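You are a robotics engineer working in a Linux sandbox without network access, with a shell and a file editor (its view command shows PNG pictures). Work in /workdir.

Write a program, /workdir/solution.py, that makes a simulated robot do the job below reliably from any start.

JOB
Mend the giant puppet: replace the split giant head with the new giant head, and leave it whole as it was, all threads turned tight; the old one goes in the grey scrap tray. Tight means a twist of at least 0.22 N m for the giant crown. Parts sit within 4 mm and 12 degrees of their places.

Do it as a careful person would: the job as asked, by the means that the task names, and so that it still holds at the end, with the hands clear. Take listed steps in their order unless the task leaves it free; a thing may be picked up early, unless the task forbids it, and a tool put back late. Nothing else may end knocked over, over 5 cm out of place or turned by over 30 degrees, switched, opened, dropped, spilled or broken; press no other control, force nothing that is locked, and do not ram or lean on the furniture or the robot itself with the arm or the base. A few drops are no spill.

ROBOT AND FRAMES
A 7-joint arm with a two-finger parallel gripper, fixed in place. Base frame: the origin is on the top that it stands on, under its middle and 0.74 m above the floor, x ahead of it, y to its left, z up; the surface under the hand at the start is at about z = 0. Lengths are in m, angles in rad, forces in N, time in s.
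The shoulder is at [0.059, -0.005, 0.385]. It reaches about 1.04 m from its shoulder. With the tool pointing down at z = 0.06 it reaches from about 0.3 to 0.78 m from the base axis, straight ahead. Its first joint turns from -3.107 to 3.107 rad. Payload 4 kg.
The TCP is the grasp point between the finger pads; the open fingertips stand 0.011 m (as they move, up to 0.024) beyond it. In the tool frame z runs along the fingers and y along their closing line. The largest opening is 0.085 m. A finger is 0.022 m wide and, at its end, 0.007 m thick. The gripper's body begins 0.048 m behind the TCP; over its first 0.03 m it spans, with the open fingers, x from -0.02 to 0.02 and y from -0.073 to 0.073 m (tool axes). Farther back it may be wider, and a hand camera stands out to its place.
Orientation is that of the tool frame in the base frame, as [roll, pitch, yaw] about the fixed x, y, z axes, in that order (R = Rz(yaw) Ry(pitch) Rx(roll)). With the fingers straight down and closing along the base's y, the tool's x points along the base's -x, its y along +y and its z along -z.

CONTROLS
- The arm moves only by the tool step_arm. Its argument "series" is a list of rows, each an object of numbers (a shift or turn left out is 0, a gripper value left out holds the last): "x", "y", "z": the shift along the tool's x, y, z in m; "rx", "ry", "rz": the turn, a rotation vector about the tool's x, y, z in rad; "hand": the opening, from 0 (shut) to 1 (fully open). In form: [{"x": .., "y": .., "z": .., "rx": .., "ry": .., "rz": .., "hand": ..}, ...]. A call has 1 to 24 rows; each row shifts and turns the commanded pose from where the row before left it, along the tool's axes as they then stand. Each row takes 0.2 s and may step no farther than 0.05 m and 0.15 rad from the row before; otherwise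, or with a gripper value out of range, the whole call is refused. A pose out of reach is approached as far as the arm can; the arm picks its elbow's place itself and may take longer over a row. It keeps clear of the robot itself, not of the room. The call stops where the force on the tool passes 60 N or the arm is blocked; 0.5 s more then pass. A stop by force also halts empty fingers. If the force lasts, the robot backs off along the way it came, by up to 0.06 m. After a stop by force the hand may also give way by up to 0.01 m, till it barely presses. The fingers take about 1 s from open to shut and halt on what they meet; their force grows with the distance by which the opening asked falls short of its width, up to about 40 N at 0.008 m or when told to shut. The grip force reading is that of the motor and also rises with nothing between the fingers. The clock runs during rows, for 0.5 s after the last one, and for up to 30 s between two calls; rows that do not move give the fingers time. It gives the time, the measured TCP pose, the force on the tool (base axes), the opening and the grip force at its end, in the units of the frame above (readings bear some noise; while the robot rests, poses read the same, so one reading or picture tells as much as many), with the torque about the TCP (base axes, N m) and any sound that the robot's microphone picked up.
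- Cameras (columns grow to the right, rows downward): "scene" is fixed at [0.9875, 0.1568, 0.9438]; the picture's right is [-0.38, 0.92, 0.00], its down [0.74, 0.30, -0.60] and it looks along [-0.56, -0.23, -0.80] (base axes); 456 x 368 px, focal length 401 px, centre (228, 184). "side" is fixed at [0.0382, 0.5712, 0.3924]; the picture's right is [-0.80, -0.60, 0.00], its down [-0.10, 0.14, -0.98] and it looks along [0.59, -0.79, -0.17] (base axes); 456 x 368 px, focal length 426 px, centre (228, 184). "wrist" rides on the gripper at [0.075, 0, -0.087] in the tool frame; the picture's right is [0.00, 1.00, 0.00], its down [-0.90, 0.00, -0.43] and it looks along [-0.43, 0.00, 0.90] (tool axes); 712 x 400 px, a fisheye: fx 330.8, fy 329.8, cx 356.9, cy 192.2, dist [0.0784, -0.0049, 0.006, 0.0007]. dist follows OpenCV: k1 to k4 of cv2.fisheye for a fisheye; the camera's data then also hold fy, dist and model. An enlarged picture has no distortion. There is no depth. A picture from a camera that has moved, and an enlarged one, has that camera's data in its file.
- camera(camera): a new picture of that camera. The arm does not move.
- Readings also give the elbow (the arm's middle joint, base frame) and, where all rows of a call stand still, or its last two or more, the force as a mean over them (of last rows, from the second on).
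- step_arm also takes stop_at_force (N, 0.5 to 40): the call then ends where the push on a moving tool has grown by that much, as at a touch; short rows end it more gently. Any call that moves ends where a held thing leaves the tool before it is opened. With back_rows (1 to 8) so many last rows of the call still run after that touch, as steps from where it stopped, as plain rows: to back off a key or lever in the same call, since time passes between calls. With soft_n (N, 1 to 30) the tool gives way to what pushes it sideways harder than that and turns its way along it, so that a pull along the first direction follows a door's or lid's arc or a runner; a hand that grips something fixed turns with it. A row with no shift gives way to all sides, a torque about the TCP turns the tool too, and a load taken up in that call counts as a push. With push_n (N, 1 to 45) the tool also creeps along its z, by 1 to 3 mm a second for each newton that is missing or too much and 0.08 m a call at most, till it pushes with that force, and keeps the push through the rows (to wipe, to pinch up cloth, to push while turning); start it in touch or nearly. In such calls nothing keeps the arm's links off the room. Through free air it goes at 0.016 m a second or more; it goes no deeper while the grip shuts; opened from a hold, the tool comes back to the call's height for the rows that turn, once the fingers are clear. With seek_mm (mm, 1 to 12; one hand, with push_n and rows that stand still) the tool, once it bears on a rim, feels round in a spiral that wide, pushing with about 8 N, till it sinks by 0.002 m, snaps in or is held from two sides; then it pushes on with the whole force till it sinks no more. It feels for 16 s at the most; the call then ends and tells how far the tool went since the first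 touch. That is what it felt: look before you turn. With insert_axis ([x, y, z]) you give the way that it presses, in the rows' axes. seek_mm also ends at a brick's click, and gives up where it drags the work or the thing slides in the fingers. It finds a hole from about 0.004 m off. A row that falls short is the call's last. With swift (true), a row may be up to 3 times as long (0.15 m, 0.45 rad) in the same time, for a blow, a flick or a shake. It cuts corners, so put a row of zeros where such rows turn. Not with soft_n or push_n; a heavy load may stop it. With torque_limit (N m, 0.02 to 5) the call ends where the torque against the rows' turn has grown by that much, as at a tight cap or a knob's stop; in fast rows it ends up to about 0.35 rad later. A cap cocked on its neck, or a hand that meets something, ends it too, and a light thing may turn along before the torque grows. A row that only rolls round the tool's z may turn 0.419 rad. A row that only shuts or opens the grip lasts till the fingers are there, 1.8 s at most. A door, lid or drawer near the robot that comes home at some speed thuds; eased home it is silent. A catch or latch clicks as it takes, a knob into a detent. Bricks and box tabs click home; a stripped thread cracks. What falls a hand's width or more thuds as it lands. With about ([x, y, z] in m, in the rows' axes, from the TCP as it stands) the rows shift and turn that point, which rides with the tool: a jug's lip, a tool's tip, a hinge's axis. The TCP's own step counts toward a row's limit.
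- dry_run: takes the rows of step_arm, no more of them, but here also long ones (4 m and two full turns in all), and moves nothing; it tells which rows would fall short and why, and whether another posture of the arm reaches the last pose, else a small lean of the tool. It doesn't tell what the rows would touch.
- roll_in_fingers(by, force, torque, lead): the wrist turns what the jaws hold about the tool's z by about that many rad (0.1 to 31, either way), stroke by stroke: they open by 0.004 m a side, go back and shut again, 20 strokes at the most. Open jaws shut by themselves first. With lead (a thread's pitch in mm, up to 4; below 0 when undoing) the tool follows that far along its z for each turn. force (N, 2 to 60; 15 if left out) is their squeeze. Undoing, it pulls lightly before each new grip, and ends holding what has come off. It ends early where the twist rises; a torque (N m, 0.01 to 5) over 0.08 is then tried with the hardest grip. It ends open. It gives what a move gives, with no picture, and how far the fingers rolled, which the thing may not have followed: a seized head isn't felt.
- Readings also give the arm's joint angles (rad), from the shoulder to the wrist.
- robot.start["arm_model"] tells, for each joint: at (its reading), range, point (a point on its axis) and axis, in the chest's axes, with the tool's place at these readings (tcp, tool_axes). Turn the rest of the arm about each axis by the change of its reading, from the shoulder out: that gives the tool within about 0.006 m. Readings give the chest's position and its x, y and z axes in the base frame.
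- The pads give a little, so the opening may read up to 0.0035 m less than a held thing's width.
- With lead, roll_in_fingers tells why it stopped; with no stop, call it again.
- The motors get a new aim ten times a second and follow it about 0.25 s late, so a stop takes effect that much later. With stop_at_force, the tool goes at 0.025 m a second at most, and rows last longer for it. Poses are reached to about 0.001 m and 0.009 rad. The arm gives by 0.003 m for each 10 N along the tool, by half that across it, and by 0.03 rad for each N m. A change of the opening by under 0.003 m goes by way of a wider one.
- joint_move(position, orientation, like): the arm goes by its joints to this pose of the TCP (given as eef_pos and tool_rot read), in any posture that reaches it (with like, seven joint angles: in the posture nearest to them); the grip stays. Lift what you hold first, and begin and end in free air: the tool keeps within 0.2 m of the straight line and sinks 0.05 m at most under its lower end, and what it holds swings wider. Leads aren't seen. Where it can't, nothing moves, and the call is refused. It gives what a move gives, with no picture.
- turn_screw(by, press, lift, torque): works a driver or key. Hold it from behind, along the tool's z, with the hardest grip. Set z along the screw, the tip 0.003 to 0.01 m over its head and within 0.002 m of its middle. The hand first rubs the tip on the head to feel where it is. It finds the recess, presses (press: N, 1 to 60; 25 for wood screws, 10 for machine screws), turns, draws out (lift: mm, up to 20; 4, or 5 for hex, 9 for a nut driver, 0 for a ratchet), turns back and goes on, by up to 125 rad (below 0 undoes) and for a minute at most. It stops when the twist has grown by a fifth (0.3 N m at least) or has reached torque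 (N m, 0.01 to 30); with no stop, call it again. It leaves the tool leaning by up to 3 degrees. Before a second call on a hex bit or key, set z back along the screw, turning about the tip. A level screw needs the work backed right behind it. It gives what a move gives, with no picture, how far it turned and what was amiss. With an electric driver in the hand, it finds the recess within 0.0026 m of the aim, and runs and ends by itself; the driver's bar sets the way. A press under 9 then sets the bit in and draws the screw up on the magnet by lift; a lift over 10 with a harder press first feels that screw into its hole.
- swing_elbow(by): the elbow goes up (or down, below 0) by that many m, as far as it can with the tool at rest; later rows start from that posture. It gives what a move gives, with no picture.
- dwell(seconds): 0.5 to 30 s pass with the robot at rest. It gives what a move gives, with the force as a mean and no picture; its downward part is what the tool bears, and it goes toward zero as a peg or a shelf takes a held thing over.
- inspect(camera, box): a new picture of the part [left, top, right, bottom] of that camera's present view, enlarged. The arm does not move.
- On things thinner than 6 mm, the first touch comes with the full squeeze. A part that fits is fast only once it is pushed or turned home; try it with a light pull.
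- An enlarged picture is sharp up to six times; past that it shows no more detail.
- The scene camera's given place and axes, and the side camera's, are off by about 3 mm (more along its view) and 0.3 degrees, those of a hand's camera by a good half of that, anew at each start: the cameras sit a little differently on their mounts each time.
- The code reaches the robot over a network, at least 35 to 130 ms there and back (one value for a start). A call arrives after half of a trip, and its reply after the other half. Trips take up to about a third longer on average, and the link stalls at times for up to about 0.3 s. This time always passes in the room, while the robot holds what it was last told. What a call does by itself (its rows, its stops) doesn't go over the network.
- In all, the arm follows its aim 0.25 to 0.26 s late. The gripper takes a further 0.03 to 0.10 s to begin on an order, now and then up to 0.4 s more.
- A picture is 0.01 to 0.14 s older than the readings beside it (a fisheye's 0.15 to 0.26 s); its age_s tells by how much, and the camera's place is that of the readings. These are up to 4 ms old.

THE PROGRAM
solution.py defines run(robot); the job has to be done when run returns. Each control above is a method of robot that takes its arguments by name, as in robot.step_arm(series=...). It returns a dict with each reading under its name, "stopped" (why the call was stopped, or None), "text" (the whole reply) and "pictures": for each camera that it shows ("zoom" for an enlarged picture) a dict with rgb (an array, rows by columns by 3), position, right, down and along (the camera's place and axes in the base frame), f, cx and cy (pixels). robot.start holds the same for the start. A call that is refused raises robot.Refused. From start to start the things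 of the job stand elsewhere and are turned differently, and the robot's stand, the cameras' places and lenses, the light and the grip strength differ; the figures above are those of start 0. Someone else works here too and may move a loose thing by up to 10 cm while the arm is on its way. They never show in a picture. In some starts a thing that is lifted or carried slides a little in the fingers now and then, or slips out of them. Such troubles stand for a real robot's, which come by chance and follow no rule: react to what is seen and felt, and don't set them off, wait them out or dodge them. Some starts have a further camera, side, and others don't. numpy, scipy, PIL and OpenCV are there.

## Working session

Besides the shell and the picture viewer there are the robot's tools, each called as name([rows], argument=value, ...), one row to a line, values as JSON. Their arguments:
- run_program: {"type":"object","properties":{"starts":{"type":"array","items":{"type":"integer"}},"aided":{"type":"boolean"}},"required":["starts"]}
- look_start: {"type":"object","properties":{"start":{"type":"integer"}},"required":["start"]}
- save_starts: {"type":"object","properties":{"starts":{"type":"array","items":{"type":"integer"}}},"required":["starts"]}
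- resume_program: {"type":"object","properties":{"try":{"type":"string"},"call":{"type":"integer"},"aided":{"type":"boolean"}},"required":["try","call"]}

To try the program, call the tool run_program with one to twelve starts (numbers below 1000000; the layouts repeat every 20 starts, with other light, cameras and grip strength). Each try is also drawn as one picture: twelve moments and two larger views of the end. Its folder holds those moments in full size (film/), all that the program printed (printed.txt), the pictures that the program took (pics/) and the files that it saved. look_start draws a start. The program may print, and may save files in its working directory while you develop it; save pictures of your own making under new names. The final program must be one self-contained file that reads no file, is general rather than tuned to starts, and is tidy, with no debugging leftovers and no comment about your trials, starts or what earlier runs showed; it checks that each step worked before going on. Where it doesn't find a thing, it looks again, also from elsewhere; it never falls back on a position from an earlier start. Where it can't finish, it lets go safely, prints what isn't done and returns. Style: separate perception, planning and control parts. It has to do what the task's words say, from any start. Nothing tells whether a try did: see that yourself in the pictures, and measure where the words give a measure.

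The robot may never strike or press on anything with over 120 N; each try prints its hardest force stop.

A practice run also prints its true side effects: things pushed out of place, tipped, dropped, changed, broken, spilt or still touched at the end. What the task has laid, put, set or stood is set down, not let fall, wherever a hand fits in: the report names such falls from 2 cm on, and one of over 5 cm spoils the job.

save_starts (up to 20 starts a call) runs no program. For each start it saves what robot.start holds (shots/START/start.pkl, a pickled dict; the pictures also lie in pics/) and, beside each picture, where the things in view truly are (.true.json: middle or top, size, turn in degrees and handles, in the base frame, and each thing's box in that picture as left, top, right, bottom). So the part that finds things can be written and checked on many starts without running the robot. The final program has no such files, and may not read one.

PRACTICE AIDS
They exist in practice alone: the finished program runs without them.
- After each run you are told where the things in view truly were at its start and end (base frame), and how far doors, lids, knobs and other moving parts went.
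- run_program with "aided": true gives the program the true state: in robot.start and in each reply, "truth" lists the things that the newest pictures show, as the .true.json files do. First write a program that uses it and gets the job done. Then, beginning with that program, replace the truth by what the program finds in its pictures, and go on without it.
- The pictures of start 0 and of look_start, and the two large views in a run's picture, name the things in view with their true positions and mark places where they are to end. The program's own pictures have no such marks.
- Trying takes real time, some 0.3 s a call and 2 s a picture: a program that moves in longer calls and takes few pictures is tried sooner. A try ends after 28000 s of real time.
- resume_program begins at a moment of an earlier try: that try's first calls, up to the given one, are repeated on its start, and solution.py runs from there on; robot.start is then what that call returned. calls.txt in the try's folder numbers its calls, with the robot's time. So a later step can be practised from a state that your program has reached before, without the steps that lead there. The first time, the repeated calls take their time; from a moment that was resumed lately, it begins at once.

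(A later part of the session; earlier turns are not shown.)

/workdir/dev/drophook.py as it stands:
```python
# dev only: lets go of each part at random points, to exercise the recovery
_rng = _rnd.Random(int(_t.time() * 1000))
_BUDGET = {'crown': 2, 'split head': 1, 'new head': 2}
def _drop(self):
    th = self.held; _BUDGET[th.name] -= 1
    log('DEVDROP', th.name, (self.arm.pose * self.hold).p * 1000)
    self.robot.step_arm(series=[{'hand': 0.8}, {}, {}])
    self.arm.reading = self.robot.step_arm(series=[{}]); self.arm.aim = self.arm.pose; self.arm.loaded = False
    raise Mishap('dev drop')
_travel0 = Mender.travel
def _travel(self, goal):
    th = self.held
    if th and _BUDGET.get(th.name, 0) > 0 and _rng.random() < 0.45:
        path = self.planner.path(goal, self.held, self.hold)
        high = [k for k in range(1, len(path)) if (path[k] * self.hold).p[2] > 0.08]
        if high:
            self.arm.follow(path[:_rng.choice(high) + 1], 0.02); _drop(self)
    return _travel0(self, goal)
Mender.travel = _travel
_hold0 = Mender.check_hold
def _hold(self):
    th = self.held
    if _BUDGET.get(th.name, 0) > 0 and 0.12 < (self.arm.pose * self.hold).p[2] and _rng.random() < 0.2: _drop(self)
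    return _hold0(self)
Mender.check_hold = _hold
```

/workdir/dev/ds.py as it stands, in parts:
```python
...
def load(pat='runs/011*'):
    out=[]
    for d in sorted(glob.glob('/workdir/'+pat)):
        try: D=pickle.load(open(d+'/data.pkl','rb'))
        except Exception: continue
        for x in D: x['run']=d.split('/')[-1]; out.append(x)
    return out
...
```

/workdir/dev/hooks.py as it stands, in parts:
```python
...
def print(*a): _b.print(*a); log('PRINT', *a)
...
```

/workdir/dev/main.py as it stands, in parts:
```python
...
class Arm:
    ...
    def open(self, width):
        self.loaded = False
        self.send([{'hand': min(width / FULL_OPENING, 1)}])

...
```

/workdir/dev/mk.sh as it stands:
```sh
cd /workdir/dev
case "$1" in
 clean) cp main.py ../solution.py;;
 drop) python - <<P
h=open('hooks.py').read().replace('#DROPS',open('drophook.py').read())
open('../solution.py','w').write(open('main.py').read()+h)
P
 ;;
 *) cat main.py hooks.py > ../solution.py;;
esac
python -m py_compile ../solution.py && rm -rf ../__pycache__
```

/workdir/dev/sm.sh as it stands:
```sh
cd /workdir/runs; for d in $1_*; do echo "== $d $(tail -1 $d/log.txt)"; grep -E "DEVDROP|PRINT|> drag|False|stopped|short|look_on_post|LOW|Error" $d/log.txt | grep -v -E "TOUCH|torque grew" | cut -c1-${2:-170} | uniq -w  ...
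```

run_program(starts=[400,401,402,403,404,405,406,407,408,409,410,411], aided=true)

```text
start 400: the program ran to its end; ended at 610 s after 448 calls; force stops 0; side effects: none; picture: runs/032_start400/film.png
truly, at the start (base frame, m): new giant head middle [0.43, 0.019, 0.036], turned -143.0 degrees; giant crown middle [0.493, -0.147, 0.208], turned 171.0 degrees; split giant head middle [0.494, -0.143, 0.148], turned 171.0 degrees; grey scrap tray top [0.744, -0.198, 0.004], turned 171.0 degrees; giant leaflet middle [0.45, -0.412, 0.133], turned 171.0 degrees
truly, at the end (base frame, m): new giant head middle [0.493, -0.143, 0.148], turned 171.0 degrees; giant crown middle [0.493, -0.147, 0.208], turned -139.0 degrees; split giant head middle [0.742, -0.197, 0.04], turned -99.0 degrees; grey scrap tray top [0.744, -0.198, 0.004], turned 171.0 degrees
The crown is tight at 0.37 N m.
The puppet is mended.

start 401: the program ran to its end; ended at 583 s after 411 calls; force stops 0; side effects: none; picture: runs/032_start401/film.png
truly, at the start (base frame, m): new giant head middle [0.279, -0.204, 0.036], turned 142.0 degrees; giant crown middle [0.493, -0.217, 0.208], turned 171.0 degrees; split giant head middle [0.494, -0.214, 0.148], turned 171.0 degrees; grey scrap tray top [0.737, -0.223, 0.004], turned 148.0 degrees
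truly, at the end (base frame, m): new giant head middle [0.494, -0.214, 0.148], turned 170.0 degrees; giant crown middle [0.493, -0.217, 0.208], turned -143.0 degrees; split giant head middle [0.736, -0.223, 0.04], turned -114.0 degrees; grey scrap tray top [0.737, -0.223, 0.004], turned 148.0 degrees
The crown is tight at 0.42 N m.
The puppet is mended.

start 402: the program ran to its end; ended at 642 s after 444 calls; force stops 0; side effects: none; picture: runs/032_start402/film.png
truly, at the start (base frame, m): new giant head middle [0.268, -0.159, 0.036], turned -30.0 degrees; giant crown middle [0.422, -0.217, 0.208], turned 171.0 degrees; split giant head middle [0.423, -0.214, 0.148], turned 171.0 degrees; grey scrap tray top [0.684, -0.196, 0.004], turned 166.0 degrees
truly, at the end (base frame, m): new giant head middle [0.423, -0.213, 0.148], turned 170.0 degrees; giant crown middle [0.422, -0.217, 0.208], turned -152.0 degrees; split giant head middle [0.682, -0.194, 0.04], turned -113.0 degrees; grey scrap tray top [0.684, -0.196, 0.004], turned 166.0 degrees
The crown is tight at 0.36 N m.
The puppet is mended.

start 403: the program ran to its end; ended at 610 s after 432 calls; force stops 0; side effects: none; picture: runs/032_start403/film.png
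truly, at the start (base frame, m): new giant head middle [0.136, -0.23, 0.036], turned -153.0 degrees; giant crown middle [0.145, -0.452, 0.208], turned 126.0 degrees; split giant head middle [0.148, -0.45, 0.148], turned 126.0 degrees; grey scrap tray top [0.26, -0.682, 0.004], turned 131.0 degrees; giant leaflet middle [-0.073, -0.609, 0.133], turned 126.0 degrees
truly, at the end (base frame, m): new giant head middle [0.148, -0.45, 0.148], turned 126.0 degrees; giant crown middle [0.145, -0.452, 0.208], turned 179.0 degrees; split giant head middle [0.26, -0.681, 0.04], turned -159.0 degrees; grey scrap tray top [0.26, -0.682, 0.004], turned 131.0 degrees
The crown is tight at 0.37 N m.
The puppet is mended.

start 404: the program ran to its end; ended at 613 s after 414 calls; force stops 0; side effects: none; picture: runs/032_start404/film.png
truly, at the start (base frame, m): new giant head middle [0.528, -0.082, 0.036], turned 121.0 degrees; giant crown middle [0.493, -0.217, 0.208], turned 171.0 degrees; split giant head middle [0.494, -0.214, 0.148], turned 171.0 degrees; grey scrap tray top [0.71, -0.19, 0.004], turned -150.0 degrees
truly, at the end (base frame, m): new giant head middle [0.493, -0.213, 0.148], turned 171.0 degrees; giant crown middle [0.493, -0.217, 0.208], turned -122.0 degrees; split giant head middle [0.707, -0.189, 0.04], turned -100.0 degrees; grey scrap tray top [0.71, -0.19, 0.004], turned -150.0 degrees
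The crown is tight at 0.37 N m.
The puppet is mended.

start 405: the program ran to its end; ended at 612 s after 437 calls; force stops 0; side effects: none; picture: runs/032_start405/film.png
truly, at the start (base frame, m): new giant head middle [0.564, -0.124, 0.036], turned 160.0 degrees; giant crown middle [0.493, -0.288, 0.208], turned 171.0 degrees; split giant head middle [0.494, -0.284, 0.148], turned 171.0 degrees; grey scrap tray top [0.745, -0.338, 0.004], turned -176.0 degrees; giant leaflet middle [0.45, -0.553, 0.133], turned 171.0 degrees
truly, at the end (base frame, m): new giant head middle [0.493, -0.284, 0.148], turned 170.0 degrees; giant crown middle [0.493, -0.288, 0.208], turned -129.0 degrees; split giant head middle [0.744, -0.337, 0.04], turned -114.0 degrees; grey scrap tray top [0.745, -0.338, 0.004], turned -176.0 degrees
The crown is tight at 0.43 N m.
The puppet is mended.

start 406: the program ran to its end; ended at 681 s after 471 calls; force stops 0; side effects: none; picture: runs/032_start406/film.png
truly, at the start (base frame, m): new giant head middle [0.252, -0.141, 0.036], turned 122.0 degrees; giant crown middle [0.422, -0.359, 0.208], turned 171.0 degrees; split giant head middle [0.423, -0.355, 0.148], turned 171.0 degrees; grey scrap tray top [0.696, -0.3, 0.004], turned 138.0 degrees
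truly, at the end (base frame, m): new giant head middle [0.423, -0.355, 0.148], turned 171.0 degrees; giant crown middle [0.422, -0.359, 0.208], turned -141.0 degrees; split giant head middle [0.691, -0.299, 0.04], turned -114.0 degrees; grey scrap tray top [0.696, -0.3, 0.004], turned 138.0 degrees
The crown is tight at 0.36 N m.
The puppet is mended.

start 407: the program ran to its end; ended at 602 s after 418 calls; force stops 0; side effects: none; picture: runs/032_start407/film.png
truly, at the start (base frame, m): new giant head middle [0.549, -0.232, 0.036], turned -10.0 degrees; giant crown middle [0.493, -0.359, 0.208], turned 171.0 degrees; split giant head middle [0.494, -0.355, 0.148], turned 171.0 degrees; grey scrap tray top [0.746, -0.416, 0.004], turned -167.0 degrees
truly, at the end (base frame, m): new giant head middle [0.494, -0.355, 0.148], turned 171.0 degrees; giant crown middle [0.493, -0.359, 0.208], turned -130.0 degrees; split giant head middle [0.744, -0.418, 0.04], turned -115.0 degrees; grey scrap tray top [0.746, -0.416, 0.004], turned -167.0 degrees
The crown is tight at 0.39 N m.
The puppet is mended.

start 408: the program ran to its end; ended at 594 s after 415 calls; force stops 0; side effects: none; picture: runs/032_start408/film.png
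truly, at the start (base frame, m): new giant head middle [0.082, -0.245, 0.036], turned 66.0 degrees; giant crown middle [0.145, -0.452, 0.208], turned 126.0 degrees; split giant head middle [0.148, -0.45, 0.148], turned 126.0 degrees; grey scrap tray top [0.374, -0.607, 0.004], turned 95.0 degrees
truly, at the end (base frame, m): new giant head middle [0.147, -0.45, 0.148], turned 125.0 degrees; giant crown middle [0.145, -0.452, 0.208], turned 168.0 degrees; split giant head middle [0.374, -0.604, 0.04], turned -159.0 degrees; grey scrap tray top [0.374, -0.607, 0.004], turned 95.0 degrees
The crown is tight at 0.40 N m.
The puppet is mended.

start 409: the program ran to its end; ended at 583 s after 409 calls; force stops 0; side effects: none; picture: runs/032_start409/film.png
truly, at the start (base frame, m): new giant head middle [0.323, -0.123, 0.036], turned 100.0 degrees; giant crown middle [0.422, -0.217, 0.208], turned 171.0 degrees; split giant head middle [0.423, -0.214, 0.148], turned 171.0 degrees; grey scrap tray top [0.648, -0.131, 0.004], turned -173.0 degrees
truly, at the end (base frame, m): new giant head middle [0.423, -0.213, 0.148], turned 171.0 degrees; giant crown middle [0.422, -0.217, 0.208], turned -143.0 degrees; split giant head middle [0.646, -0.131, 0.04], turned -99.0 degrees; grey scrap tray top [0.648, -0.131, 0.004], turned -173.0 degrees
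The crown is tight at 0.50 N m.
The puppet is mended.

start 410: the program ran to its end; ended at 593 s after 409 calls; force stops 0; side effects: none; picture: runs/032_start410/film.png
truly, at the start (base frame, m): new giant head middle [0.368, -0.113, 0.036], turned 35.0 degrees; giant crown middle [0.493, -0.217, 0.208], turned 171.0 degrees; split giant head middle [0.494, -0.214, 0.148], turned 171.0 degrees; grey scrap tray top [0.773, -0.183, 0.004], turned -169.0 degrees
truly, at the end (base frame, m): new giant head middle [0.493, -0.214, 0.148], turned 171.0 degrees; giant crown middle [0.493, -0.217, 0.208], turned -146.0 degrees; split giant head middle [0.771, -0.184, 0.04], turned -99.0 degrees; grey scrap tray top [0.773, -0.183, 0.004], turned -169.0 degrees
The crown is tight at 0.36 N m.
The puppet is mended.

start 411: the program ran to its end; ended at 646 s after 429 calls; force stops 0; side effects: none; picture: runs/032_start411/film.png
truly, at the start (base frame, m): new giant head middle [0.205, -0.205, 0.036], turned 32.0 degrees; giant crown middle [0.387, -0.253, 0.208], turned 171.0 degrees; split giant head middle [0.388, -0.249, 0.148], turned 171.0 degrees; grey scrap tray top [0.677, -0.225, 0.004], turned -160.0 degrees
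truly, at the end (base frame, m): new giant head middle [0.388, -0.249, 0.148], turned 171.0 degrees; giant crown middle [0.387, -0.253, 0.208], turned -152.0 degrees; split giant head middle [0.673, -0.226, 0.04], turned -114.0 degrees; grey scrap tray top [0.677, -0.225, 0.004], turned -160.0 degrees
The crown is tight at 0.42 N m.
The puppet is mended.
```

```bash
cd /workdir; ls runs/032_start400 runs/032_start400/film | head -40; ls; ls dev | head -80; grep -n -i "crown" runs/032_start400/log.txt | tail -20 | cut -c1-220
```

```text
runs/032_start400:
calls.txt
data.pkl
film
film.png
ground.npy
log.txt
pics
printed.txt
solution.py

runs/032_start400/film:
00_0s.png
01_29s.png
02_64s.png
03_86s.png
04_109s.png
05_138s.png
06_191s.png
07_247s.png
08_311s.png
09_388s.png
10_531s.png
11_610s.png
dev
pics
runs
shots
solution.py
start0
aided.py
ba.pkl
ba.py
base.py
drophook.py
drops.py
ds.py
e.py
e30.py
e31.py
e32.py
e33.py
e34.py
e35.py
ed.py
exp1.py
exp_t.py
g1.py
g10.py
g11.py
g2.py
g3.py
g4.py
g5.py
g6.py
g7.py
g8.py
g9.py
geo.py
hooks.py
log.txt
lying.pkl
m.png
m2.png
main.py
main_v1.py
main_v2.py
main_v3.py
main_v4.py
main_v5.py
mk.sh
mont.py
o1.txt
o2.txt
o3.txt
off.pkl
ov.py
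ov_scene.png
ov_side.png
ov_wrist.png
pr.sh
see.py
sm.sh
t1.py
t10.py
t11.py
t12.py
t13.py
t14.py
t15.py
t16.py
t2.py
t3.py
t4.py
t5.py
t6.py
t7.py
t8.py
t9.py
tru.py
v1.py
v2.py
v3.py
v4.py
v5.py
v6.py
v7.py
wear.pkl
67:   > grasp(crown) #284 t=379
68:     - choose(crown) twist 0.00 lean 0.00 open 0.068 -> [ 492.8 -146.7  188. ] tilt 0.00 [617.9 -18.5   0. ] tilt 0 err [-2.1  1.5  0. ] truetilt 0  cpu 0.3
69:     - observe(crown) True [619.6 -19.9   0.1] tilt 0 err [-0.4  0.1  0.1] truetilt 0 q 0.96 0.96 cpu 1.1
70:     - choose(crown) twist -0.00 lean 0.00 open 0.068 -> [ 492.8 -146.7  188. ] tilt 0.00 [619.6 -19.9   0.1] tilt 0 err [-0.4  0.1  0.1] truetilt 0  cpu 0.3
71:   < grasp(crown)  [619.6 -19.9   0.1] tilt 0 err [0.6 0.1 0.1] truetilt 0  cpu 2.3
72:   > lift(crown) #302 t=400
73:     - check_hold(crown)  [617.2 -20.5   9.8] tilt 1 err [-1.  -0.3 -0.2] truetilt 0 q 0.95 0.97 cpu 1.4
74:   < lift(crown)  [617.2 -20.5   9.8] tilt 1 err [-1.  -0.3 -0.2] truetilt 0  cpu 1.4
75:   > set_on_stud(crown) #306 t=402
76:     - check_hold(crown)  [ 492.3 -145.3  213.1] tilt 1 err [-0.5 -0.1  0.1] truetilt 0 q 0.94 0.44 cpu 1.0
77:     - check_hold(crown)  [ 492.5 -147.8  200.7] tilt 1 err [ 0.3 -0.6  0.7] truetilt 1 q 0.94 0.43 cpu 1.2
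78:     - check_hold(crown)  [ 492.9 -146.2  200.9] tilt 0 err [ 0.1 -0.3  0.9] truetilt 1 q 0.94 0.41 cpu 0.9
80:     - check_hold(crown)  [ 493.  -146.7  189. ] tilt 0 err [-0.1  0.4  1. ] truetilt 0 q 0.94 0.44 cpu 1.0
81:   < set_on_stud(crown)  [ 493.  -146.7  189. ] tilt 0 err [-0.1  0.4  1. ] truetilt 0  cpu 4.1
82:   > tighten(crown) #326 t=423
83:     > screw_down(crown) #326 t=423
85:     < screw_down(crown)  [ 492.8 -146.7  184.2] tilt 0 err [-0.2  0.3  0.2] truetilt 0  cpu 0.4
86:   < tighten(crown) 0.37 [ 492.8 -146.7  184. ] tilt 0 err [-0.2  0.3  0. ] truetilt 0  cpu 0.5
87:   - observe(crown) True [ 492.3 -146.7  184. ] tilt 1 err [-0.2  0.5  0. ] truetilt 0 q 0.92 0.54 cpu 0.6
88:PRINT The crown is tight at 0.37 N m.
```

```bash
cd /workdir; cat dev/hooks.py
```

```text
# ---------------- dev hooks ----------------
import time as _t, pickle as _pk, traceback as _tb, builtins as _b, random as _rnd
_LOG = open('log.txt', 'w')
def log(*a): _b.print(*a, file=_LOG, flush=True)
def print(*a): _b.print(*a); log('PRINT', *a)
_T, _DATA, _S = {}, [], dict(n=0, depth=0, clock=0)
np.set_printoptions(precision=1, suppress=True, linewidth=200)
_NAMES = {'split head': 'split giant head', 'new head': 'new giant head', 'crown': 'giant crown', 'tray': 'grey scrap tray top'}
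class _Spy:
    def __init__(s, r): s.r = r; s.start = r.start; s.Refused = r.Refused; s.note(r.start)
    def note(s, o):
        for t in o.get('truth', []): _T[t['name'] + (' top' if 'top' in t else '')] = t
        _S['clock'] = o.get('clock', _S['clock'])
    def __getattr__(s, name):
        def f(**kw):
            o = getattr(s.r, name)(**kw); _S['n'] += 1; s.note(o)
            if name in ('camera', 'inspect'):
                m = _S['m']; pic = list(o['pictures'].values())[0]
                if name == 'camera': _DATA.append(dict(n=_S['n'], pic=pic, zoom=None, p=m.arm.pose.p, R=m.arm.pose.R, width=m.arm.width, truth=dict(_T), offset=m.camera.offset, tag='', things={t.name: (t.pose.p, t.pose.R) for t in m.things if t.pose}))
                else: _DATA[-1]['zoom'] = pic
            elif name == 'dry_run':
                if 'short' in o['text']: log('  ' * _S['depth'], '  dry', o['text'][:110])
            else:
                extra = [l for l in o['text'].split('\n') if not l.startswith(('chest', 'elbow', 'clock', 'eef_pos', 'tool_rot', 'wrist_f', 'ft_t', 'width', 'gripper_f', 'joint', 'mean f', 'truth'))]
                extra = [l for l in extra if not (_S.get('quiet') and 'the force on the tool changed' in l)]
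                extra = [l.replace('the force on the tool changed by as much as was asked', 'TOUCH').split('; the commanded')[0] for l in extra]
                if extra: log('  ' * _S['depth'], ' #%d' % _S['n'], o['eef_pos'], 'F', o['wrist_force'], 'T', o['ft_torque'][2], 'w', o['width'], ' | '.join(extra)[:150])
                if o['elbow'][2] < 0.44: log('  ' * _S['depth'], ' #%d LOW ELBOW' % _S['n'], name, o['elbow'], 'tcp', o['eef_pos'], 'q', o['joint angles'])
                _S['j3'] = max(_S.get('j3', 0), abs(o['joint angles'][2]))
                _S['elbow'] = min(_S.get('elbow', 9), o['elbow'][2])
            return o
        return f
def _err(th):
    t = _T.get(_NAMES.get(th.name))
    if not th.pose: return 'pose None'
    s = '%s tilt %.0f' % (th.pose.p * 1000, np.degrees(th.pose.tilt))
    if not t: return s
    if th.shape is TRAY: return s + ' err %s' % ((th.pose.p[:2] - t['top'][:2]) * 1000)
    c = th.pose((0.0042, 0, 0.036) if th.shape is HEAD else (0, 0, 0.024))
    return s + ' err %s truetilt %s' % ((c - t['centre']) * 1000, t['tilt']) + (' dyaw %.0f' % np.degrees(wrap(bearing(th.pose.R[:, 0]) - np.radians(t['yaw'] - 90))) if th.shape is HEAD and t['tilt'] < 20 else '')
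def _wrap(cls, name, enter=True):
    f = getattr(cls, name)
    def g(self, *a, **k):
        ths = [x for x in a if isinstance(x, Thing)] or ([self.held] if getattr(self, 'held', None) else [])
        lab = name + '(' + ','.join(t.name for t in ths) + ')'; t0 = _t.process_time()
        if enter: log('  ' * _S['depth'], '>', lab, '#%d t=%.0f' % (_S['n'], _S['clock']))
        _S['depth'] += 1; q = _S.get('quiet'); _S['quiet'] = q or name == 'unscrew'
        try: r = f(self, *a, **k)
        finally: _S['depth'] -= 1; _S['quiet'] = q
        if _DATA and not _DATA[-1]['tag']: _DATA[-1]['tag'] = lab
        if name.startswith('choose'): r2 = r and 'twist %.2f lean %.2f open %.3f -> %s tilt %.2f' % (self.twist(r[0]), np.pi - r[0].tilt, r[1], r[2].p * 1000, r[2].tilt)
        elif name == 'place': r2 = r and '-> %s tilt %.2f' % (r.p * 1000, r.tilt)
        else: r2 = r if isinstance(r, (bool, float, np.bool_)) else ''
        if not enter or ths or r2 != '': log('  ' * _S['depth'], '<' if enter else '-', lab, r2, *[_err(t) for t in ths], 'q %.2f %.2f' % _S.get('q', (0, 0)) if name in ('observe', 'check_hold', 'pick_out', 'look_on_post') else '', 'cpu %.1f' % (_t.process_time() - t0))
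        return r
    setattr(cls, name, g)
for _n in 'find_puppet take_off_crown scrap_old_head mount_new_head screw_on_crown recover overview grasp drag lift lower set_aside unscrew slide_down_post set_on_stud screw_down tighten'.split(): _wrap(Mender, _n)
for _n in 'observe check_hold look_on_post'.split(): _wrap(Mender, _n, False)
_wrap(Planner, 'choose', False); _wrap(Planner, 'place', False); _wrap(Planner, 'choose_drag', False)
_judge = judge
def judge(*a):
    m = _judge(*a); _S['q'] = (m.quality, m.alone); return m
#DROPS
def run(robot):
    m = _S['m'] = Mender(_Spy(robot))
    try: m.mend()
    except Exception: log(_tb.format_exc()); raise
    finally:
        log('END clock', _S['clock'], 'calls', _S['n'], 'cpu', _t.process_time(), 'min elbow', _S.get('elbow'), 'j3', _S.get('j3'), 'offset', m.camera.offset * 1000)
        _pk.dump(_DATA, open('data.pkl', 'wb')); np.save('ground.npy', m.ground.height)
```

```bash
cd /workdir; cat > dev/t17.py <<'E'
import pickle,glob,sys
for d in sorted(glob.glob('runs/031_*')+glob.glob('runs/032_*')):
    try: D=pickle.load(open(d+'/data.pkl','rb'))
    except Exception as e: print(d,e); continue
    ys=[(x['n'],x['truth']['giant crown']['yaw'],round(x['truth']['giant crown']['centre'][2]*1000,1)) for x in D if 'giant crown' in x['truth']]
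    st=[y for y in ys if 210<y[2]<216]
    print(d[5:], 'start',ys[0][1:], 'on stud', st[-1][1:] if st else None, 'end', ys[-1][1:], 'rel', (ys[-1][1]-ys[0][1])%360)
E
python dev/t17.py
```

```text
031_start300 start (171.0, 208.0) on stud (-96.0, 212.0) end (-123.0, 208.0) rel 66.0
031_start301 start (171.0, 208.0) on stud (-90.0, 212.0) end (-104.0, 208.0) rel 85.0
031_start302 start (171.0, 208.0) on stud (156.0, 212.0) end (141.0, 208.0) rel 330.0
031_start304 start (171.0, 208.0) on stud (-104.0, 212.0) end (-116.0, 208.0) rel 73.0
031_start306 start (171.0, 208.0) on stud None end (160.0, -716.0) rel 349.0
031_start308 start (126.0, 208.0) on stud (106.0, 213.0) end (78.0, 208.0) rel 312.0
031_start312 start (171.0, 208.0) on stud None end (-135.0, -721.0) rel 54.0
031_start317 start (171.0, 208.0) on stud (20.0, 212.0) end (-10.0, 24.0) rel 179.0
032_start400 start (171.0, 208.0) on stud (-125.0, 212.0) end (-139.0, 208.0) rel 50.0
032_start401 start (171.0, 208.0) on stud (-128.0, 212.0) end (-143.0, 208.0) rel 46.0
032_start402 start (171.0, 208.0) on stud (-137.0, 212.0) end (-152.0, 208.0) rel 37.0
032_start403 start (126.0, 208.0) on stud (-169.0, 212.0) end (179.0, 208.0) rel 53.0
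032_start404 start (171.0, 208.0) on stud (-108.0, 212.0) end (-122.0, 208.0) rel 67.0
032_start405 start (171.0, 208.0) on stud (-114.0, 212.0) end (-129.0, 208.0) rel 60.0
032_start406 start (171.0, 208.0) on stud (-128.0, 212.0) end (-141.0, 208.0) rel 48.0
032_start407 start (171.0, 208.0) on stud (-114.0, 212.0) end (-130.0, 208.0) rel 59.0
032_start408 start (126.0, 208.0) on stud (-177.0, 213.0) end (168.0, 208.0) rel 42.0
032_start409 start (171.0, 208.0) on stud (-125.0, 212.0) end (-143.0, 208.0) rel 46.0
032_start410 start (171.0, 208.0) on stud (-134.0, 212.0) end (-146.0, 208.0) rel 43.0
032_start411 start (171.0, 208.0) on stud (-137.0, 212.0) end (-152.0, 208.0) rel 37.0
```

```bash
cd /workdir; sh dev/sm.sh 032 | cut -c1-150 | head -60; sh dev/mk.sh drop; grep -c DEVDROP solution.py
```

```text
== 032_start400 END clock 610.2 calls 448 cpu 83.905296633 min elbow 0.5027 j3 1.662 offset [ 2.   0.6 -3.8]
   - look_on_post(split head) True [ 491.8 -147.3  111.1] tilt 1 err [-1.2  0.2 -0.9] truetilt 0 dyaw -0 q 0.41 0.84 cpu 3.8
PRINT The crown is tight at 0.37 N m.
PRINT The puppet is mended.
== 032_start401 END clock 582.8 calls 411 cpu 81.82340163 min elbow 0.4931 j3 1.663 offset [ 1.5 -0.6 -4.8]
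   - look_on_post(split head) True [ 493.  -218.3  110.5] tilt 1 err [-0.3  0.3 -1.6] truetilt 0 dyaw -0 q 0.52 0.91 cpu 3.8
PRINT The crown is tight at 0.42 N m.
PRINT The puppet is mended.
== 032_start402 END clock 642.2 calls 444 cpu 84.178885193 min elbow 0.506 j3 1.702 offset [-0.  -1.4 -1.7]
   - look_on_post(split head) True [ 421.8 -218.3  110.7] tilt 1 err [-0.4  0.2 -1.3] truetilt 0 dyaw -0 q 0.54 0.92 cpu 3.9
PRINT The crown is tight at 0.36 N m.
PRINT The puppet is mended.
== 032_start403 END clock 610.4 calls 432 cpu 77.591055066 min elbow 0.4883 j3 1.721 offset [ 1.1  0.1 -4.6]
   - look_on_post(split head) True [ 143.8 -453.2  111.3] tilt 1 err [-0.4 -0.5 -0.8] truetilt 0 dyaw -0 q 0.46 0.86 cpu 3.7
PRINT The crown is tight at 0.37 N m.
PRINT The puppet is mended.
== 032_start404 END clock 613.0 calls 414 cpu 85.904292672 min elbow 0.5155 j3 1.59 offset [ 0.9  0.1 -2.4]
   - look_on_post(split head) True [ 492.5 -217.9  110.9] tilt 0 err [-0.7  0.4 -1.1] truetilt 0 dyaw -0 q 0.53 0.91 cpu 3.8
PRINT The crown is tight at 0.37 N m.
PRINT The puppet is mended.
== 032_start405 END clock 612.4 calls 437 cpu 80.872676672 min elbow 0.5073 j3 1.508 offset [ 0.4  0.7 -2.7]
   - look_on_post(split head) True [ 493.  -289.2  111.3] tilt 1 err [-0.3 -0.7 -0.8] truetilt 0 dyaw 0 q 0.52 0.92 cpu 4.0
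PRINT The crown is tight at 0.43 N m.
PRINT The puppet is mended.
== 032_start406 END clock 680.8 calls 471 cpu 84.695889418 min elbow 0.5084 j3 1.58 offset [ 1.1 -1.4 -1.8]
   - look_on_post(split head) True [ 421.9 -359.2  110.3] tilt 0 err [-0.4  0.1 -1.7] truetilt 0 dyaw 0 q 0.53 0.93 cpu 3.7
PRINT The crown is tight at 0.36 N m.
PRINT The puppet is mended.
== 032_start407 END clock 601.7 calls 418 cpu 84.03067306 min elbow 0.5039 j3 1.443 offset [ 2.9  0.6 -6.9]
   - look_on_post(split head) True [ 492.6 -358.8  110. ] tilt 0 err [-0.7  0.4 -2. ] truetilt 0 dyaw 0 q 0.51 0.93 cpu 5.3
PRINT The crown is tight at 0.39 N m.
PRINT The puppet is mended.
== 032_start408 END clock 594.1 calls 415 cpu 81.556280295 min elbow 0.5094 j3 1.651 offset [-1.1 -0.3 -2. ]
   - look_on_post(split head) True [ 144.3 -452.3  110.7] tilt 0 err [-0.1  0.3 -1.3] truetilt 0 dyaw -0 q 0.54 0.92 cpu 3.8
PRINT The crown is tight at 0.40 N m.
PRINT The puppet is mended.
== 032_start409 END clock 582.7 calls 409 cpu 82.442676627 min elbow 0.4929 j3 1.744 offset [ 0.7 -0.8 -1. ]
   - look_on_post(split head) True [ 422.1 -218.4  110.6] tilt 1 err [-0.3  0.2 -1.5] truetilt 0 dyaw 0 q 0.57 0.81 cpu 3.8
PRINT The crown is tight at 0.50 N m.
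PRINT The puppet is mended.
== 032_start410 END clock 593.2 calls 409 cpu 83.155559421 min elbow 0.508 j3 1.639 offset [-0.6 -0.1 -0.1]
   - look_on_post(split head) True [ 492.4 -218.3  111.2] tilt 1 err [-0.8  0.2 -0.8] truetilt 0 dyaw 0 q 0.58 0.82 cpu 3.8
PRINT The crown is tight at 0.36 N m.
PRINT The puppet is mended.
== 032_start411 END clock 645.6 calls 429 cpu 87.284701334 min elbow 0.4903 j3 1.765 offset [ 2.5 -0.  -1.8]
   - look_on_post(split head) True [ 385.8 -253.6  110.4] tilt 1 err [-1.4 -0.1 -1.7] truetilt 0 dyaw 0 q 0.45 0.90 cpu 3.8
PRINT The crown is tight at 0.42 N m.
PRINT The puppet is mended.
1
```

run_program(starts=[412,413,414,415,416,417,418,419,437,423], aided=true)

```text
start 412: the program ran to its end; ended at 694 s after 462 calls; force stops 0; side effects: none; picture: runs/033_start412/film.png
truly, at the start (base frame, m): new giant head middle [0.206, -0.187, 0.036], turned -159.0 degrees; giant crown middle [0.422, -0.217, 0.208], turned 171.0 degrees; split giant head middle [0.423, -0.214, 0.148], turned 171.0 degrees; grey scrap tray top [0.682, -0.24, 0.004], turned 154.0 degrees
truly, at the end (base frame, m): new giant head middle [0.423, -0.213, 0.148], turned 171.0 degrees; giant crown middle [0.422, -0.217, 0.208], turned -6.0 degrees; split giant head middle [0.683, -0.241, 0.04], turned -113.0 degrees; grey scrap tray top [0.682, -0.24, 0.004], turned 154.0 degrees
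Trying again: dev drop.
Trying again: dev drop.
Trying again: dev drop.
The crown is tight at 0.38 N m.
The puppet is mended.

start 413: the program ran to its end; ended at 684 s after 475 calls; force stops 0; side effects: none; picture: runs/033_start413/film.png
truly, at the start (base frame, m): new giant head middle [0.25, -0.185, 0.036], turned 71.0 degrees; giant crown middle [0.422, -0.217, 0.208], turned 171.0 degrees; split giant head middle [0.423, -0.214, 0.148], turned 171.0 degrees; grey scrap tray top [0.655, -0.126, 0.004], turned 136.0 degrees
truly, at the end (base frame, m): new giant head middle [0.423, -0.214, 0.148], turned 171.0 degrees; giant crown middle [0.422, -0.217, 0.208], turned 21.0 degrees; split giant head middle [0.654, -0.125, 0.04], turned -98.0 degrees; grey scrap tray top [0.655, -0.126, 0.004], turned 136.0 degrees
Trying again: dev drop.
Trying again: dev drop.
Trying again: dev drop.
The crown is tight at 0.37 N m.
The puppet is mended.

start 414: the program ran to its end; ended at 1005 s after 665 calls; force stops 0; side effects: none; picture: runs/033_start414/film.png
truly, at the start (base frame, m): new giant head middle [0.4, -0.161, 0.036], turned -105.0 degrees; giant crown middle [0.387, -0.323, 0.208], turned 171.0 degrees; split giant head middle [0.388, -0.32, 0.148], turned 171.0 degrees; grey scrap tray top [0.602, -0.223, 0.004], turned 149.0 degrees
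truly, at the end (base frame, m): new giant head middle [0.387, -0.32, 0.148], turned 170.0 degrees; giant crown middle [0.387, -0.323, 0.208], turned -137.0 degrees; split giant head middle [0.604, -0.219, 0.023], turned -63.0 degrees; grey scrap tray top [0.602, -0.223, 0.004], turned 149.0 degrees
Trying again: dev drop.
Trying again: dev drop.
Trying again: dev drop.
The crown is tight at 0.39 N m.
The puppet is mended.

start 415: the program ran to its end; ended at 757 s after 517 calls; force stops 0; side effects: none; picture: runs/033_start415/film.png
truly, at the start (base frame, m): new giant head middle [0.122, -0.235, 0.036], turned -142.0 degrees; giant crown middle [0.195, -0.402, 0.208], turned 126.0 degrees; split giant head middle [0.198, -0.4, 0.148], turned 126.0 degrees; grey scrap tray top [0.386, -0.593, 0.004], turned 123.0 degrees
truly, at the end (base frame, m): new giant head middle [0.198, -0.4, 0.148], turned 125.0 degrees; giant crown middle [0.195, -0.402, 0.208], turned 61.0 degrees; split giant head middle [0.386, -0.591, 0.04], turned -144.0 degrees; grey scrap tray top [0.386, -0.593, 0.004], turned 123.0 degrees
Trying again: dev drop.
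Trying again: dev drop.
Trying again: dev drop.
The crown is tight at 0.37 N m.
The puppet is mended.

start 416: the program ran to its end; ended at 727 s after 491 calls; force stops 0; side effects: none; picture: runs/033_start416/film.png
truly, at the start (base frame, m): new giant head middle [0.197, -0.203, 0.036], turned -37.0 degrees; giant crown middle [0.387, -0.182, 0.208], turned 171.0 degrees; split giant head middle [0.387, -0.178, 0.148], turned 171.0 degrees; grey scrap tray top [0.607, -0.219, 0.004], turned -172.0 degrees
truly, at the end (base frame, m): new giant head middle [0.388, -0.178, 0.148], turned 170.0 degrees; giant crown middle [0.387, -0.182, 0.208], turned -169.0 degrees; split giant head middle [0.603, -0.219, 0.04], turned -114.0 degrees; grey scrap tray top [0.607, -0.219, 0.004], turned -172.0 degrees
Trying again: dev drop.
Trying again: dev drop.
The crown is tight at 0.41 N m.
The puppet is mended.

start 417: the program ran to its end; ended at 658 s after 435 calls; force stops 0; side effects: none; picture: runs/033_start417/film.png
truly, at the start (base frame, m): new giant head middle [0.303, -0.025, 0.036], turned -74.0 degrees; giant crown middle [0.458, -0.111, 0.208], turned 171.0 degrees; split giant head middle [0.458, -0.107, 0.148], turned 171.0 degrees; grey scrap tray top [0.689, -0.059, 0.004], turned 172.0 degrees
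truly, at the end (base frame, m): new giant head middle [0.458, -0.107, 0.148], turned 170.0 degrees; giant crown middle [0.458, -0.111, 0.208], turned -118.0 degrees; split giant head middle [0.69, -0.066, 0.03], turned -108.0 degrees; grey scrap tray top [0.691, -0.059, 0.004], turned 172.0 degrees
Trying again: dev drop.
Trying again: dev drop.
The crown is tight at 0.40 N m.
The puppet is mended.

start 418: the program ran to its end; ended at 545 s after 330 calls; force stops 0; side effects: none; picture: runs/033_start418/film.png
truly, at the start (base frame, m): new giant head middle [0.24, -0.169, 0.036], turned 139.0 degrees; giant crown middle [0.422, -0.217, 0.208], turned 171.0 degrees; split giant head middle [0.423, -0.214, 0.148], turned 171.0 degrees; grey scrap tray top [0.646, -0.266, 0.004], turned -153.0 degrees
truly, at the end (base frame, m): new giant head middle [0.309, -0.35, 0.021], turned -119.0 degrees; giant crown middle [0.511, -0.157, 0.032], turned -53.0 degrees; split giant head middle [0.651, -0.261, 0.032], turned -134.0 degrees; grey scrap tray top [0.651, -0.265, 0.004], turned -154.0 degrees
Trying again: dev drop.
Trying again: dev drop.
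Trying again: dev drop.
Not done: mounting the new head (the new head lies where the hand cannot get at it); screwing the crown on (the new head is not on).

start 419: the program ran to its end; ended at 1044 s after 677 calls; force stops 0; side effects: none; picture: runs/033_start419/film.png
truly, at the start (base frame, m): new giant head middle [0.265, -0.175, 0.036], turned -180.0 degrees; giant crown middle [0.387, -0.253, 0.208], turned 171.0 degrees; split giant head middle [0.388, -0.249, 0.148], turned 171.0 degrees; grey scrap tray top [0.639, -0.35, 0.004], turned 162.0 degrees; giant leaflet middle [0.344, -0.518, 0.133], turned 171.0 degrees
truly, at the end (base frame, m): new giant head middle [0.387, -0.249, 0.148], turned 171.0 degrees; giant crown middle [0.387, -0.253, 0.208], turned 33.0 degrees; split giant head middle [0.64, -0.349, 0.04], turned -115.0 degrees; grey scrap tray top [0.639, -0.35, 0.004], turned 162.0 degrees
Trying again: dev drop.
Trying again: dev drop.
Trying again: dev drop.
Trying again: dev drop.
Trying again: it slipped out of the fingers.
Trying again: dev drop.
The crown is tight at 0.36 N m.
The puppet is mended.

start 437: the program ran to its end; ended at 732 s after 517 calls; force stops 0; side effects: none; picture: runs/033_start437/film.png
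truly, at the start (base frame, m): new giant head middle [0.303, -0.025, 0.036], turned -74.0 degrees; giant crown middle [0.458, -0.111, 0.208], turned 171.0 degrees; split giant head middle [0.458, -0.107, 0.148], turned 171.0 degrees; grey scrap tray top [0.689, -0.059, 0.004], turned 172.0 degrees; giant leaflet middle [0.414, -0.376, 0.133], turned 171.0 degrees
truly, at the end (base frame, m): new giant head middle [0.458, -0.107, 0.148], turned 171.0 degrees; giant crown middle [0.458, -0.111, 0.208], turned 9.0 degrees; split giant head middle [0.684, -0.059, 0.04], turned -99.0 degrees; grey scrap tray top [0.689, -0.059, 0.004], turned 172.0 degrees
Trying again: dev drop.
The crown is tight at 0.37 N m.
The puppet is mended.

start 423: the program ran to its end; ended at 1114 s after 690 calls; force stops 0; side effects: none; picture: runs/033_start423/film.png
truly, at the start (base frame, m): new giant head middle [0.136, -0.23, 0.036], turned -153.0 degrees; giant crown middle [0.145, -0.452, 0.208], turned 126.0 degrees; split giant head middle [0.148, -0.45, 0.148], turned 126.0 degrees; grey scrap tray top [0.259, -0.682, 0.004], turned 131.0 degrees
truly, at the end (base frame, m): new giant head middle [0.148, -0.45, 0.148], turned 125.0 degrees; giant crown middle [0.145, -0.452, 0.208], turned -45.0 degrees; split giant head middle [0.121, -0.594, 0.019], turned -51.0 degrees; grey scrap tray top [0.259, -0.682, 0.004], turned 131.0 degrees
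Trying again: dev drop.
Trying again: dev drop.
Trying again: dev drop.
Trying again: the arm did not get there.
Trying again: dev drop.
The crown is tight at 0.43 N m.
Not done: putting the split head in the tray (the split head lies where the hand cannot get at it).
```

```bash
cd /workdir; tail -45 runs/033_start418/log.txt | cut -c1-200; echo; grep -n -A60 "DEVDROP split" runs/033_start423/log.txt | cut -c1-200 | head -90; cat dev/g7.py
```

```text
      #248 [0.6705, -0.2841, 0.0341] F [0.2, 0.4, 1.0] T -0.02 w 0.0507 stopped in row 11: TOUCH
     - check_hold(split head)  [ 623.1 -237.1   31.1] tilt 91 err [-0.8  1.1  1.1] truetilt 92 q 0.65 0.97 cpu 1.2
   < lower(split head)  [ 623.1 -237.1   31.1] tilt 91 err [0.2 1.1 1.1] truetilt 91  cpu 2.9
   - observe(split head) True [ 623.8 -237.1   31.3] tilt 91 err [0.7 0.9 1. ] truetilt 91 q 0.78 0.99 cpu 3.5
 > mount_new_head() #256 t=388
   > overview(new head) #256 t=388
     - observe(new head) True [ 235.9 -170.9    0. ] tilt 0 err [-1.3  1.3  0. ] truetilt 0 dyaw -0 q 0.98 0.97 cpu 3.9
   < overview(new head)  [ 235.9 -170.9    0. ] tilt 0 err [-1.3  1.3  0. ] truetilt 0 dyaw -0  cpu 9.9
   > grasp(new head) #263 t=406
     - choose(new head) twist 0.03 lean 0.15 open 0.078 -> [ 422.1 -217.3  112. ] tilt 0.00 [ 235.9 -170.9    0. ] tilt 0 err [-1.3  1.3  0. ] truetilt 0 dyaw -0  cpu 0.2
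     - observe(new head) True [ 237.9 -171.5    0. ] tilt 0 err [0.6 0.7 0. ] truetilt 0 dyaw 0 q 0.97 0.98 cpu 4.0
     - choose(new head) twist 0.03 lean 0.15 open 0.078 -> [ 422.1 -217.3  112. ] tilt 0.00 [ 237.9 -171.5    0. ] tilt 0 err [0.6 0.7 0. ] truetilt 0 dyaw 0  cpu 0.2
   < grasp(new head)  [ 237.9 -171.5    0. ] tilt 0 err [0.6 0.7 0. ] truetilt 0 dyaw 0  cpu 5.2
   > lift(new head) #277 t=430
     - check_hold(new head)  [ 237.9 -171.8   12.2] tilt 0 err [0.7 0.4 0.2] truetilt 0 dyaw 0 q 0.86 0.95 cpu 1.8
   < lift(new head)  [ 237.9 -171.8   12.2] tilt 0 err [0.7 0.4 0.2] truetilt 0 dyaw 0  cpu 1.8
   > slide_down_post(new head) #281 t=432
DEVDROP new head [ 383.  -214.5  217.4]
      #283 [0.3835, -0.2145, 0.2917] F [-0.3, -0.1, 0.2] T 0.01 w 0.068 heard: thud, thud
PRINT Trying again: dev drop.
 > recover(new head) #284 t=440
   - look_on_post(new head) False pose None q 0.86 0.95 cpu 3.0
   > overview(split head,new head) #291 t=450
     - observe(split head) True [ 623.7 -236.3   26.4] tilt 90 err [ 0.7  1.9 -3.4] truetilt 91 q 0.77 1.00 cpu 4.9
     - observe(new head) True [ 337.7 -370.2   19.7] tilt 85 err [-1.7 -0.5  0.2] truetilt 86 q 0.87 0.86 cpu 4.8
   < overview(split head,new head)  [ 623.7 -236.3   26.4] tilt 90 err [ 0.7  1.9 -3.4] truetilt 91 [ 337.7 -370.2   19.7] tilt 85 err [-1.7 -0.5  0.2] truetilt 86  cpu 17.9
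 < recover(new head)  [ 337.7 -370.2   19.7] tilt 85 err [-1.7 -0.5  0.2] truetilt 86  cpu 20.9
 > mount_new_head() #300 t=471
   > overview(new head) #300 t=471
     - observe(new head) True [ 337.8 -369.7   19.8] tilt 86 err [-1.7 -0.2  0.1] truetilt 86 q 0.87 0.89 cpu 4.8
   < overview(new head)  [ 337.8 -369.7   19.8] tilt 86 err [-1.7 -0.2  0.1] truetilt 86  cpu 13.0
   > grasp(new head) #306 t=487
     - choose(new head) None [ 337.8 -369.7   19.8] tilt 86 err [-1.7 -0.2  0.1] truetilt 86  cpu 0.1
     - choose(new head) None [ 337.8 -369.7   19.8] tilt 86 err [-1.7 -0.2  0.1] truetilt 86  cpu 0.1
     - choose_drag(new head) None [ 337.8 -369.7   19.8] tilt 86 err [-1.7 -0.2  0.1] truetilt 86  cpu 1.3
     > overview() #307 t=493
     - observe(new head) True [ 339.6 -370.    20.2] tilt 86 err [ 0.3 -0.1  0.1] truetilt 86 q 0.93 0.92 cpu 3.9
     - observe(new head) True [ 339.1 -369.8   19.9] tilt 86 err [-0.2  0.   0.1] truetilt 86 q 0.93 0.94 cpu 3.5
     - observe(new head) True [ 339.1 -370.    20.7] tilt 86 err [-0.2 -0.2  0.6] truetilt 86 q 0.94 0.93 cpu 4.2
     - choose(new head) None [ 339.1 -370.    20.7] tilt 86 err [-0.2 -0.2  0.6] truetilt 86  cpu 0.1
     - choose(new head) None [ 339.1 -370.    20.7] tilt 86 err [-0.2 -0.2  0.6] truetilt 86  cpu 0.1
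     - choose_drag(new head) None [ 339.1 -370.    20.7] tilt 86 err [-0.2 -0.2  0.6] truetilt 86  cpu 0.6
 > screw_on_crown() #328 t=542
PRINT Not done: mounting the new head (the new head lies where the hand cannot get at it); screwing the crown on (the new head is not on).
END clock 544.7 calls 330 cpu 177.894843109 min elbow 0.4634 j3 1.36 offset [ 0.1 -0.5 -0.7]

31:DEVDROP split head [ 144.  -452.1  204.4]
32-      #189 [0.1451, -0.4519, 0.2646] F [0.4, 0.0, 0.6] T -0.02 w 0.0678 heard: thud
33-PRINT Trying again: dev drop.
34- > recover(split head) #190 t=272
35-   - look_on_post(split head) False pose None q 0.84 0.82 cpu 3.0
36-   > overview(new head,split head) #197 t=283
37-     - observe(new head) True [ 138.2 -231.5    0. ] tilt 0 err [0.3 2.2 0. ] truetilt 0 dyaw 0 q 0.96 0.95 cpu 4.5
38-     - observe(split head) True [  75.2 -526.4   14.7] tilt 80 err [-1.2  1.7  0. ] truetilt 79 q 0.76 0.97 cpu 3.6
39-   < overview(new head,split head)  [ 138.2 -231.5    0. ] tilt 0 err [0.3 2.2 0. ] truetilt 0 dyaw 0 [  75.2 -526.4   14.7] tilt 80 err [-1.2  1.7  0. ] truetilt 79  cpu 14.2
40- < recover(split head)  [  75.2 -526.4   14.7] tilt 80 err [-1.2  1.7  0. ] truetilt 79  cpu 17.2
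41- > scrap_old_head() #206 t=302
42-   > overview(tray,split head) #206 t=302
43-     - observe(tray) True [ 258.6 -681.6    0. ] tilt 0 err [-0.4  0.4] q 0.93 0.99 cpu 1.1
44-     - observe(split head) True [  75.2 -526.4   14.7] tilt 80 err [-1.2  1.7  0. ] truetilt 79 q 0.77 0.97 cpu 3.9
45-   < overview(tray,split head)  [ 258.6 -681.6    0. ] tilt 0 err [-0.4  0.4] [  75.2 -526.4   14.7] tilt 80 err [-1.2  1.7  0. ] truetilt 79  cpu 10.5
46-   > grasp(split head) #215 t=316
47-     - choose(split head) None [  75.2 -526.4   14.7] tilt 80 err [-1.2  1.7  0. ] truetilt 79  cpu 0.1
48-     - choose(split head) None [  75.2 -526.4   14.7] tilt 80 err [-1.2  1.7  0. ] truetilt 79  cpu 0.1
49-     - choose_drag(split head) twist -0.52 lean 0.30 open 0.071 -> [ 144.5 -566.4   14.7] tilt 1.39 [  75.2 -526.4   14.7] tilt 80 err [-1.2  1.7  0. ] truetilt 79  cpu 1.5
50-     - observe(split head) True [  76.8 -527.3   14.9] tilt 80 err [0.4 0.7 0. ] truetilt 79 q 0.79 0.94 cpu 3.6
51-   < grasp(split head)  [  76.8 -527.3   14.9] tilt 80 err [ 3.4 -3.3  0. ] truetilt 80  cpu 6.9
52-   > drag(split head) #233 t=346
53-      #236 [0.1262, -0.5957, 0.0336] F [0.0, -0.2, 0.1] T 0.01 w 0.0514 stopped in row 3: TOUCH
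54-   < drag(split head)  [ 145.5 -568.4   14.4] tilt 80 err [ 3.1 -3.4 -0.6] truetilt 79  cpu 0.0
55-   - observe(split head) True [ 144.2 -565.7   14.9] tilt 80 err [0.4 0.4 0. ] truetilt 79 q 0.86 0.92 cpu 3.7
56-   > grasp(split head) #241 t=356
57-     - choose(split head) None [ 144.2 -565.7   14.9] tilt 80 err [0.4 0.4 0. ] truetilt 79  cpu 0.1
58-     - choose(split head) None [ 144.2 -565.7   14.9] tilt 80 err [0.4 0.4 0. ] truetilt 79  cpu 0.2
59-     - choose_drag(split head) None [ 144.2 -565.7   14.9] tilt 80 err [0.4 0.4 0. ] truetilt 79  cpu 1.1
60-     > overview() #242 t=361
61-     - observe(split head) True [ 143.8 -566.7   14.9] tilt 80 err [-0.1 -0.4  0.1] truetilt 79 q 0.83 0.91 cpu 4.6
62-     - observe(split head) True [ 143.8 -565.8   14.9] tilt 80 err [0.  0.3 0.1] truetilt 79 q 0.87 0.95 cpu 3.8
63-     - observe(split head) True [ 144.2 -565.8   14.8] tilt 80 err [ 0.4  0.3 -0. ] truetilt 79 q 0.87 0.95 cpu 3.2
64-     - choose(split head) None [ 144.2 -565.8   14.8] tilt 80 err [ 0.4  0.3 -0. ] truetilt 79  cpu 0.1
65-     - choose(split head) None [ 144.2 -565.8   14.8] tilt 80 err [ 0.4  0.3 -0. ] truetilt 79  cpu 0.1
66-     - choose_drag(split head) None [ 144.2 -565.8   14.8] tilt 80 err [ 0.4  0.3 -0. ] truetilt 79  cpu 0.9
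67- > mount_new_head() #262 t=412
68-   > overview(new head) #262 t=412
69-     - observe(new head) True [ 138.  -231.4    0. ] tilt 0 err [0.1 2.3 0. ] truetilt 0 dyaw 0 q 0.97 0.95 cpu 4.3
70-   < overview(new head)  [ 138.  -231.4    0. ] tilt 0 err [0.1 2.3 0. ] truetilt 0 dyaw 0  cpu 11.6
71-   > grasp(new head) #268 t=422
72-     - choose(new head) twist 0.13 lean 0.15 open 0.078 -> [ 144.7 -452.7  112. ] tilt 0.00 [ 138.  -231.4    0. ] tilt 0 err [0.1 2.3 0. ] truetilt 0 dyaw 0  cpu 0.3
73-     - observe(new head) True [ 138.  -233.8    0. ] tilt 0 err [ 0.1 -0.   0. ] truetilt 0 dyaw 0 q 0.96 0.97 cpu 3.9
74-     - choose(new head) twist 0.14 lean 0.15 open 0.078 -> [ 144.7 -452.7  112. ] tilt 0.00 [ 138.  -233.8    0. ] tilt 0 err [ 0.1 -0.   0. ] truetilt 0 dyaw 0  cpu 0.2
75-   < grasp(new head)  [ 138.  -233.8    0. ] tilt 0 err [ 0.1 -0.   0. ] truetilt 0 dyaw 0  cpu 5.2
76-   > lift(new head) #282 t=447
77-     - check_hold(new head)  [ 138.5 -233.6   11.4] tilt 0 err [-0.4 -0.1 -0.5] truetilt 0 dyaw 0 q 0.83 0.94 cpu 1.7
78-   < lift(new head)  [ 138.5 -233.6   11.4] tilt 0 err [-0.4 -0.1 -0.5] truetilt 0 dyaw 0  cpu 1.7
79-   > slide_down_post(new head) #286 t=449
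80-DEVDROP new head [ 149.9 -391.3  178.4]
81-      #288 [0.1497, -0.3913, 0.2388] F [0.0, 0.3, -0.8] T 0.0 w 0.0681 heard: thud, thud
82-PRINT Trying again: dev drop.
83- > recover(new head) #289 t=458
84-   - look_on_post(new head) False pose None q 0.83 0.94 cpu 3.0
85-   > overview(split head,new head) #296 t=470
86-     - observe(split head) True [ 142.9 -565.3   14.6] tilt 80 err [-0.8  0.9  0.1] truetilt 79 q 0.76 0.98 cpu 4.7
87-     - observe(new head) True [ 251.5 -123.9   18. ] tilt 84 err [0.  1.5 0.8] truetilt 84 q 0.91 0.96 cpu 5.1
88-   < overview(split head,new head)  [ 142.9 -565.3   14.6] tilt 80 err [-0.8  0.9  0.1] truetilt 79 [ 251.5 -123.9   18. ] tilt 84 err [0.  1.5 0.8] truetilt 84  cpu 22.6
89- < recover(new head)  [ 251.5 -123.9   18. ] tilt 84 err [0.  1.5 0.8] truetilt 84  cpu 25.6
90- > mount_new_head() #308 t=500
91-   > overview(new head) #308 t=500
import sys, pickle, numpy as np, cv2
from t1 import *
from t10 import *
run=sys.argv[1]; ns=list(map(int,sys.argv[2:]))
D=pickle.load(open(f'/workdir/runs/{run}/data.pkl','rb'))
for d in D: d['run']=run
tables(D); m=world(run); m.ground.height[:]=np.nan; m.leaflet=m.planner.leaflet
rows=[]
for d in D:
    if d['n']>max(ns): break
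    if 'puppet' not in d['things'] or d['tag'].startswith(('check_hold','look_on','grasp','find_pup')): continue
    for t in m.things: t.pose=Pose(*d['things'][t.name]) if t.name in d['things'] else None
    if 'split' in d['tag'] and m.on_post(m.old): continue
    s=shot(d,d['table']); s.hidden|=s.wide.silhouette(m.figure(),0.004)
    if d['width']<0.06: continue
    if not m.leaflet.pose: m.note_leaflet(s)
    m.note_ground(s)
    if d['n'] in ns:
        g=m.ground.height
        im = cv2.applyColorMap((np.nan_to_num(g)/0.3*255).astype(np.uint8), cv2.COLORMAP_JET); im[np.isnan(g)] = 128
        im=cv2.resize(im[40:240,60:260],None,fx=2,fy=2,interpolation=cv2.INTER_NEAREST)
        st=np.dstack([s.odds[...,TABLE]*255]*3).astype(np.uint8); st[s.hidden]=(255,0,0)
        rows.append(np.hstack([cv2.resize(np.ascontiguousarray(d['pic']['rgb'][...,::-1]),(712,400)),st,im]))
cv2.imwrite('m.png',np.vstack(rows))
```

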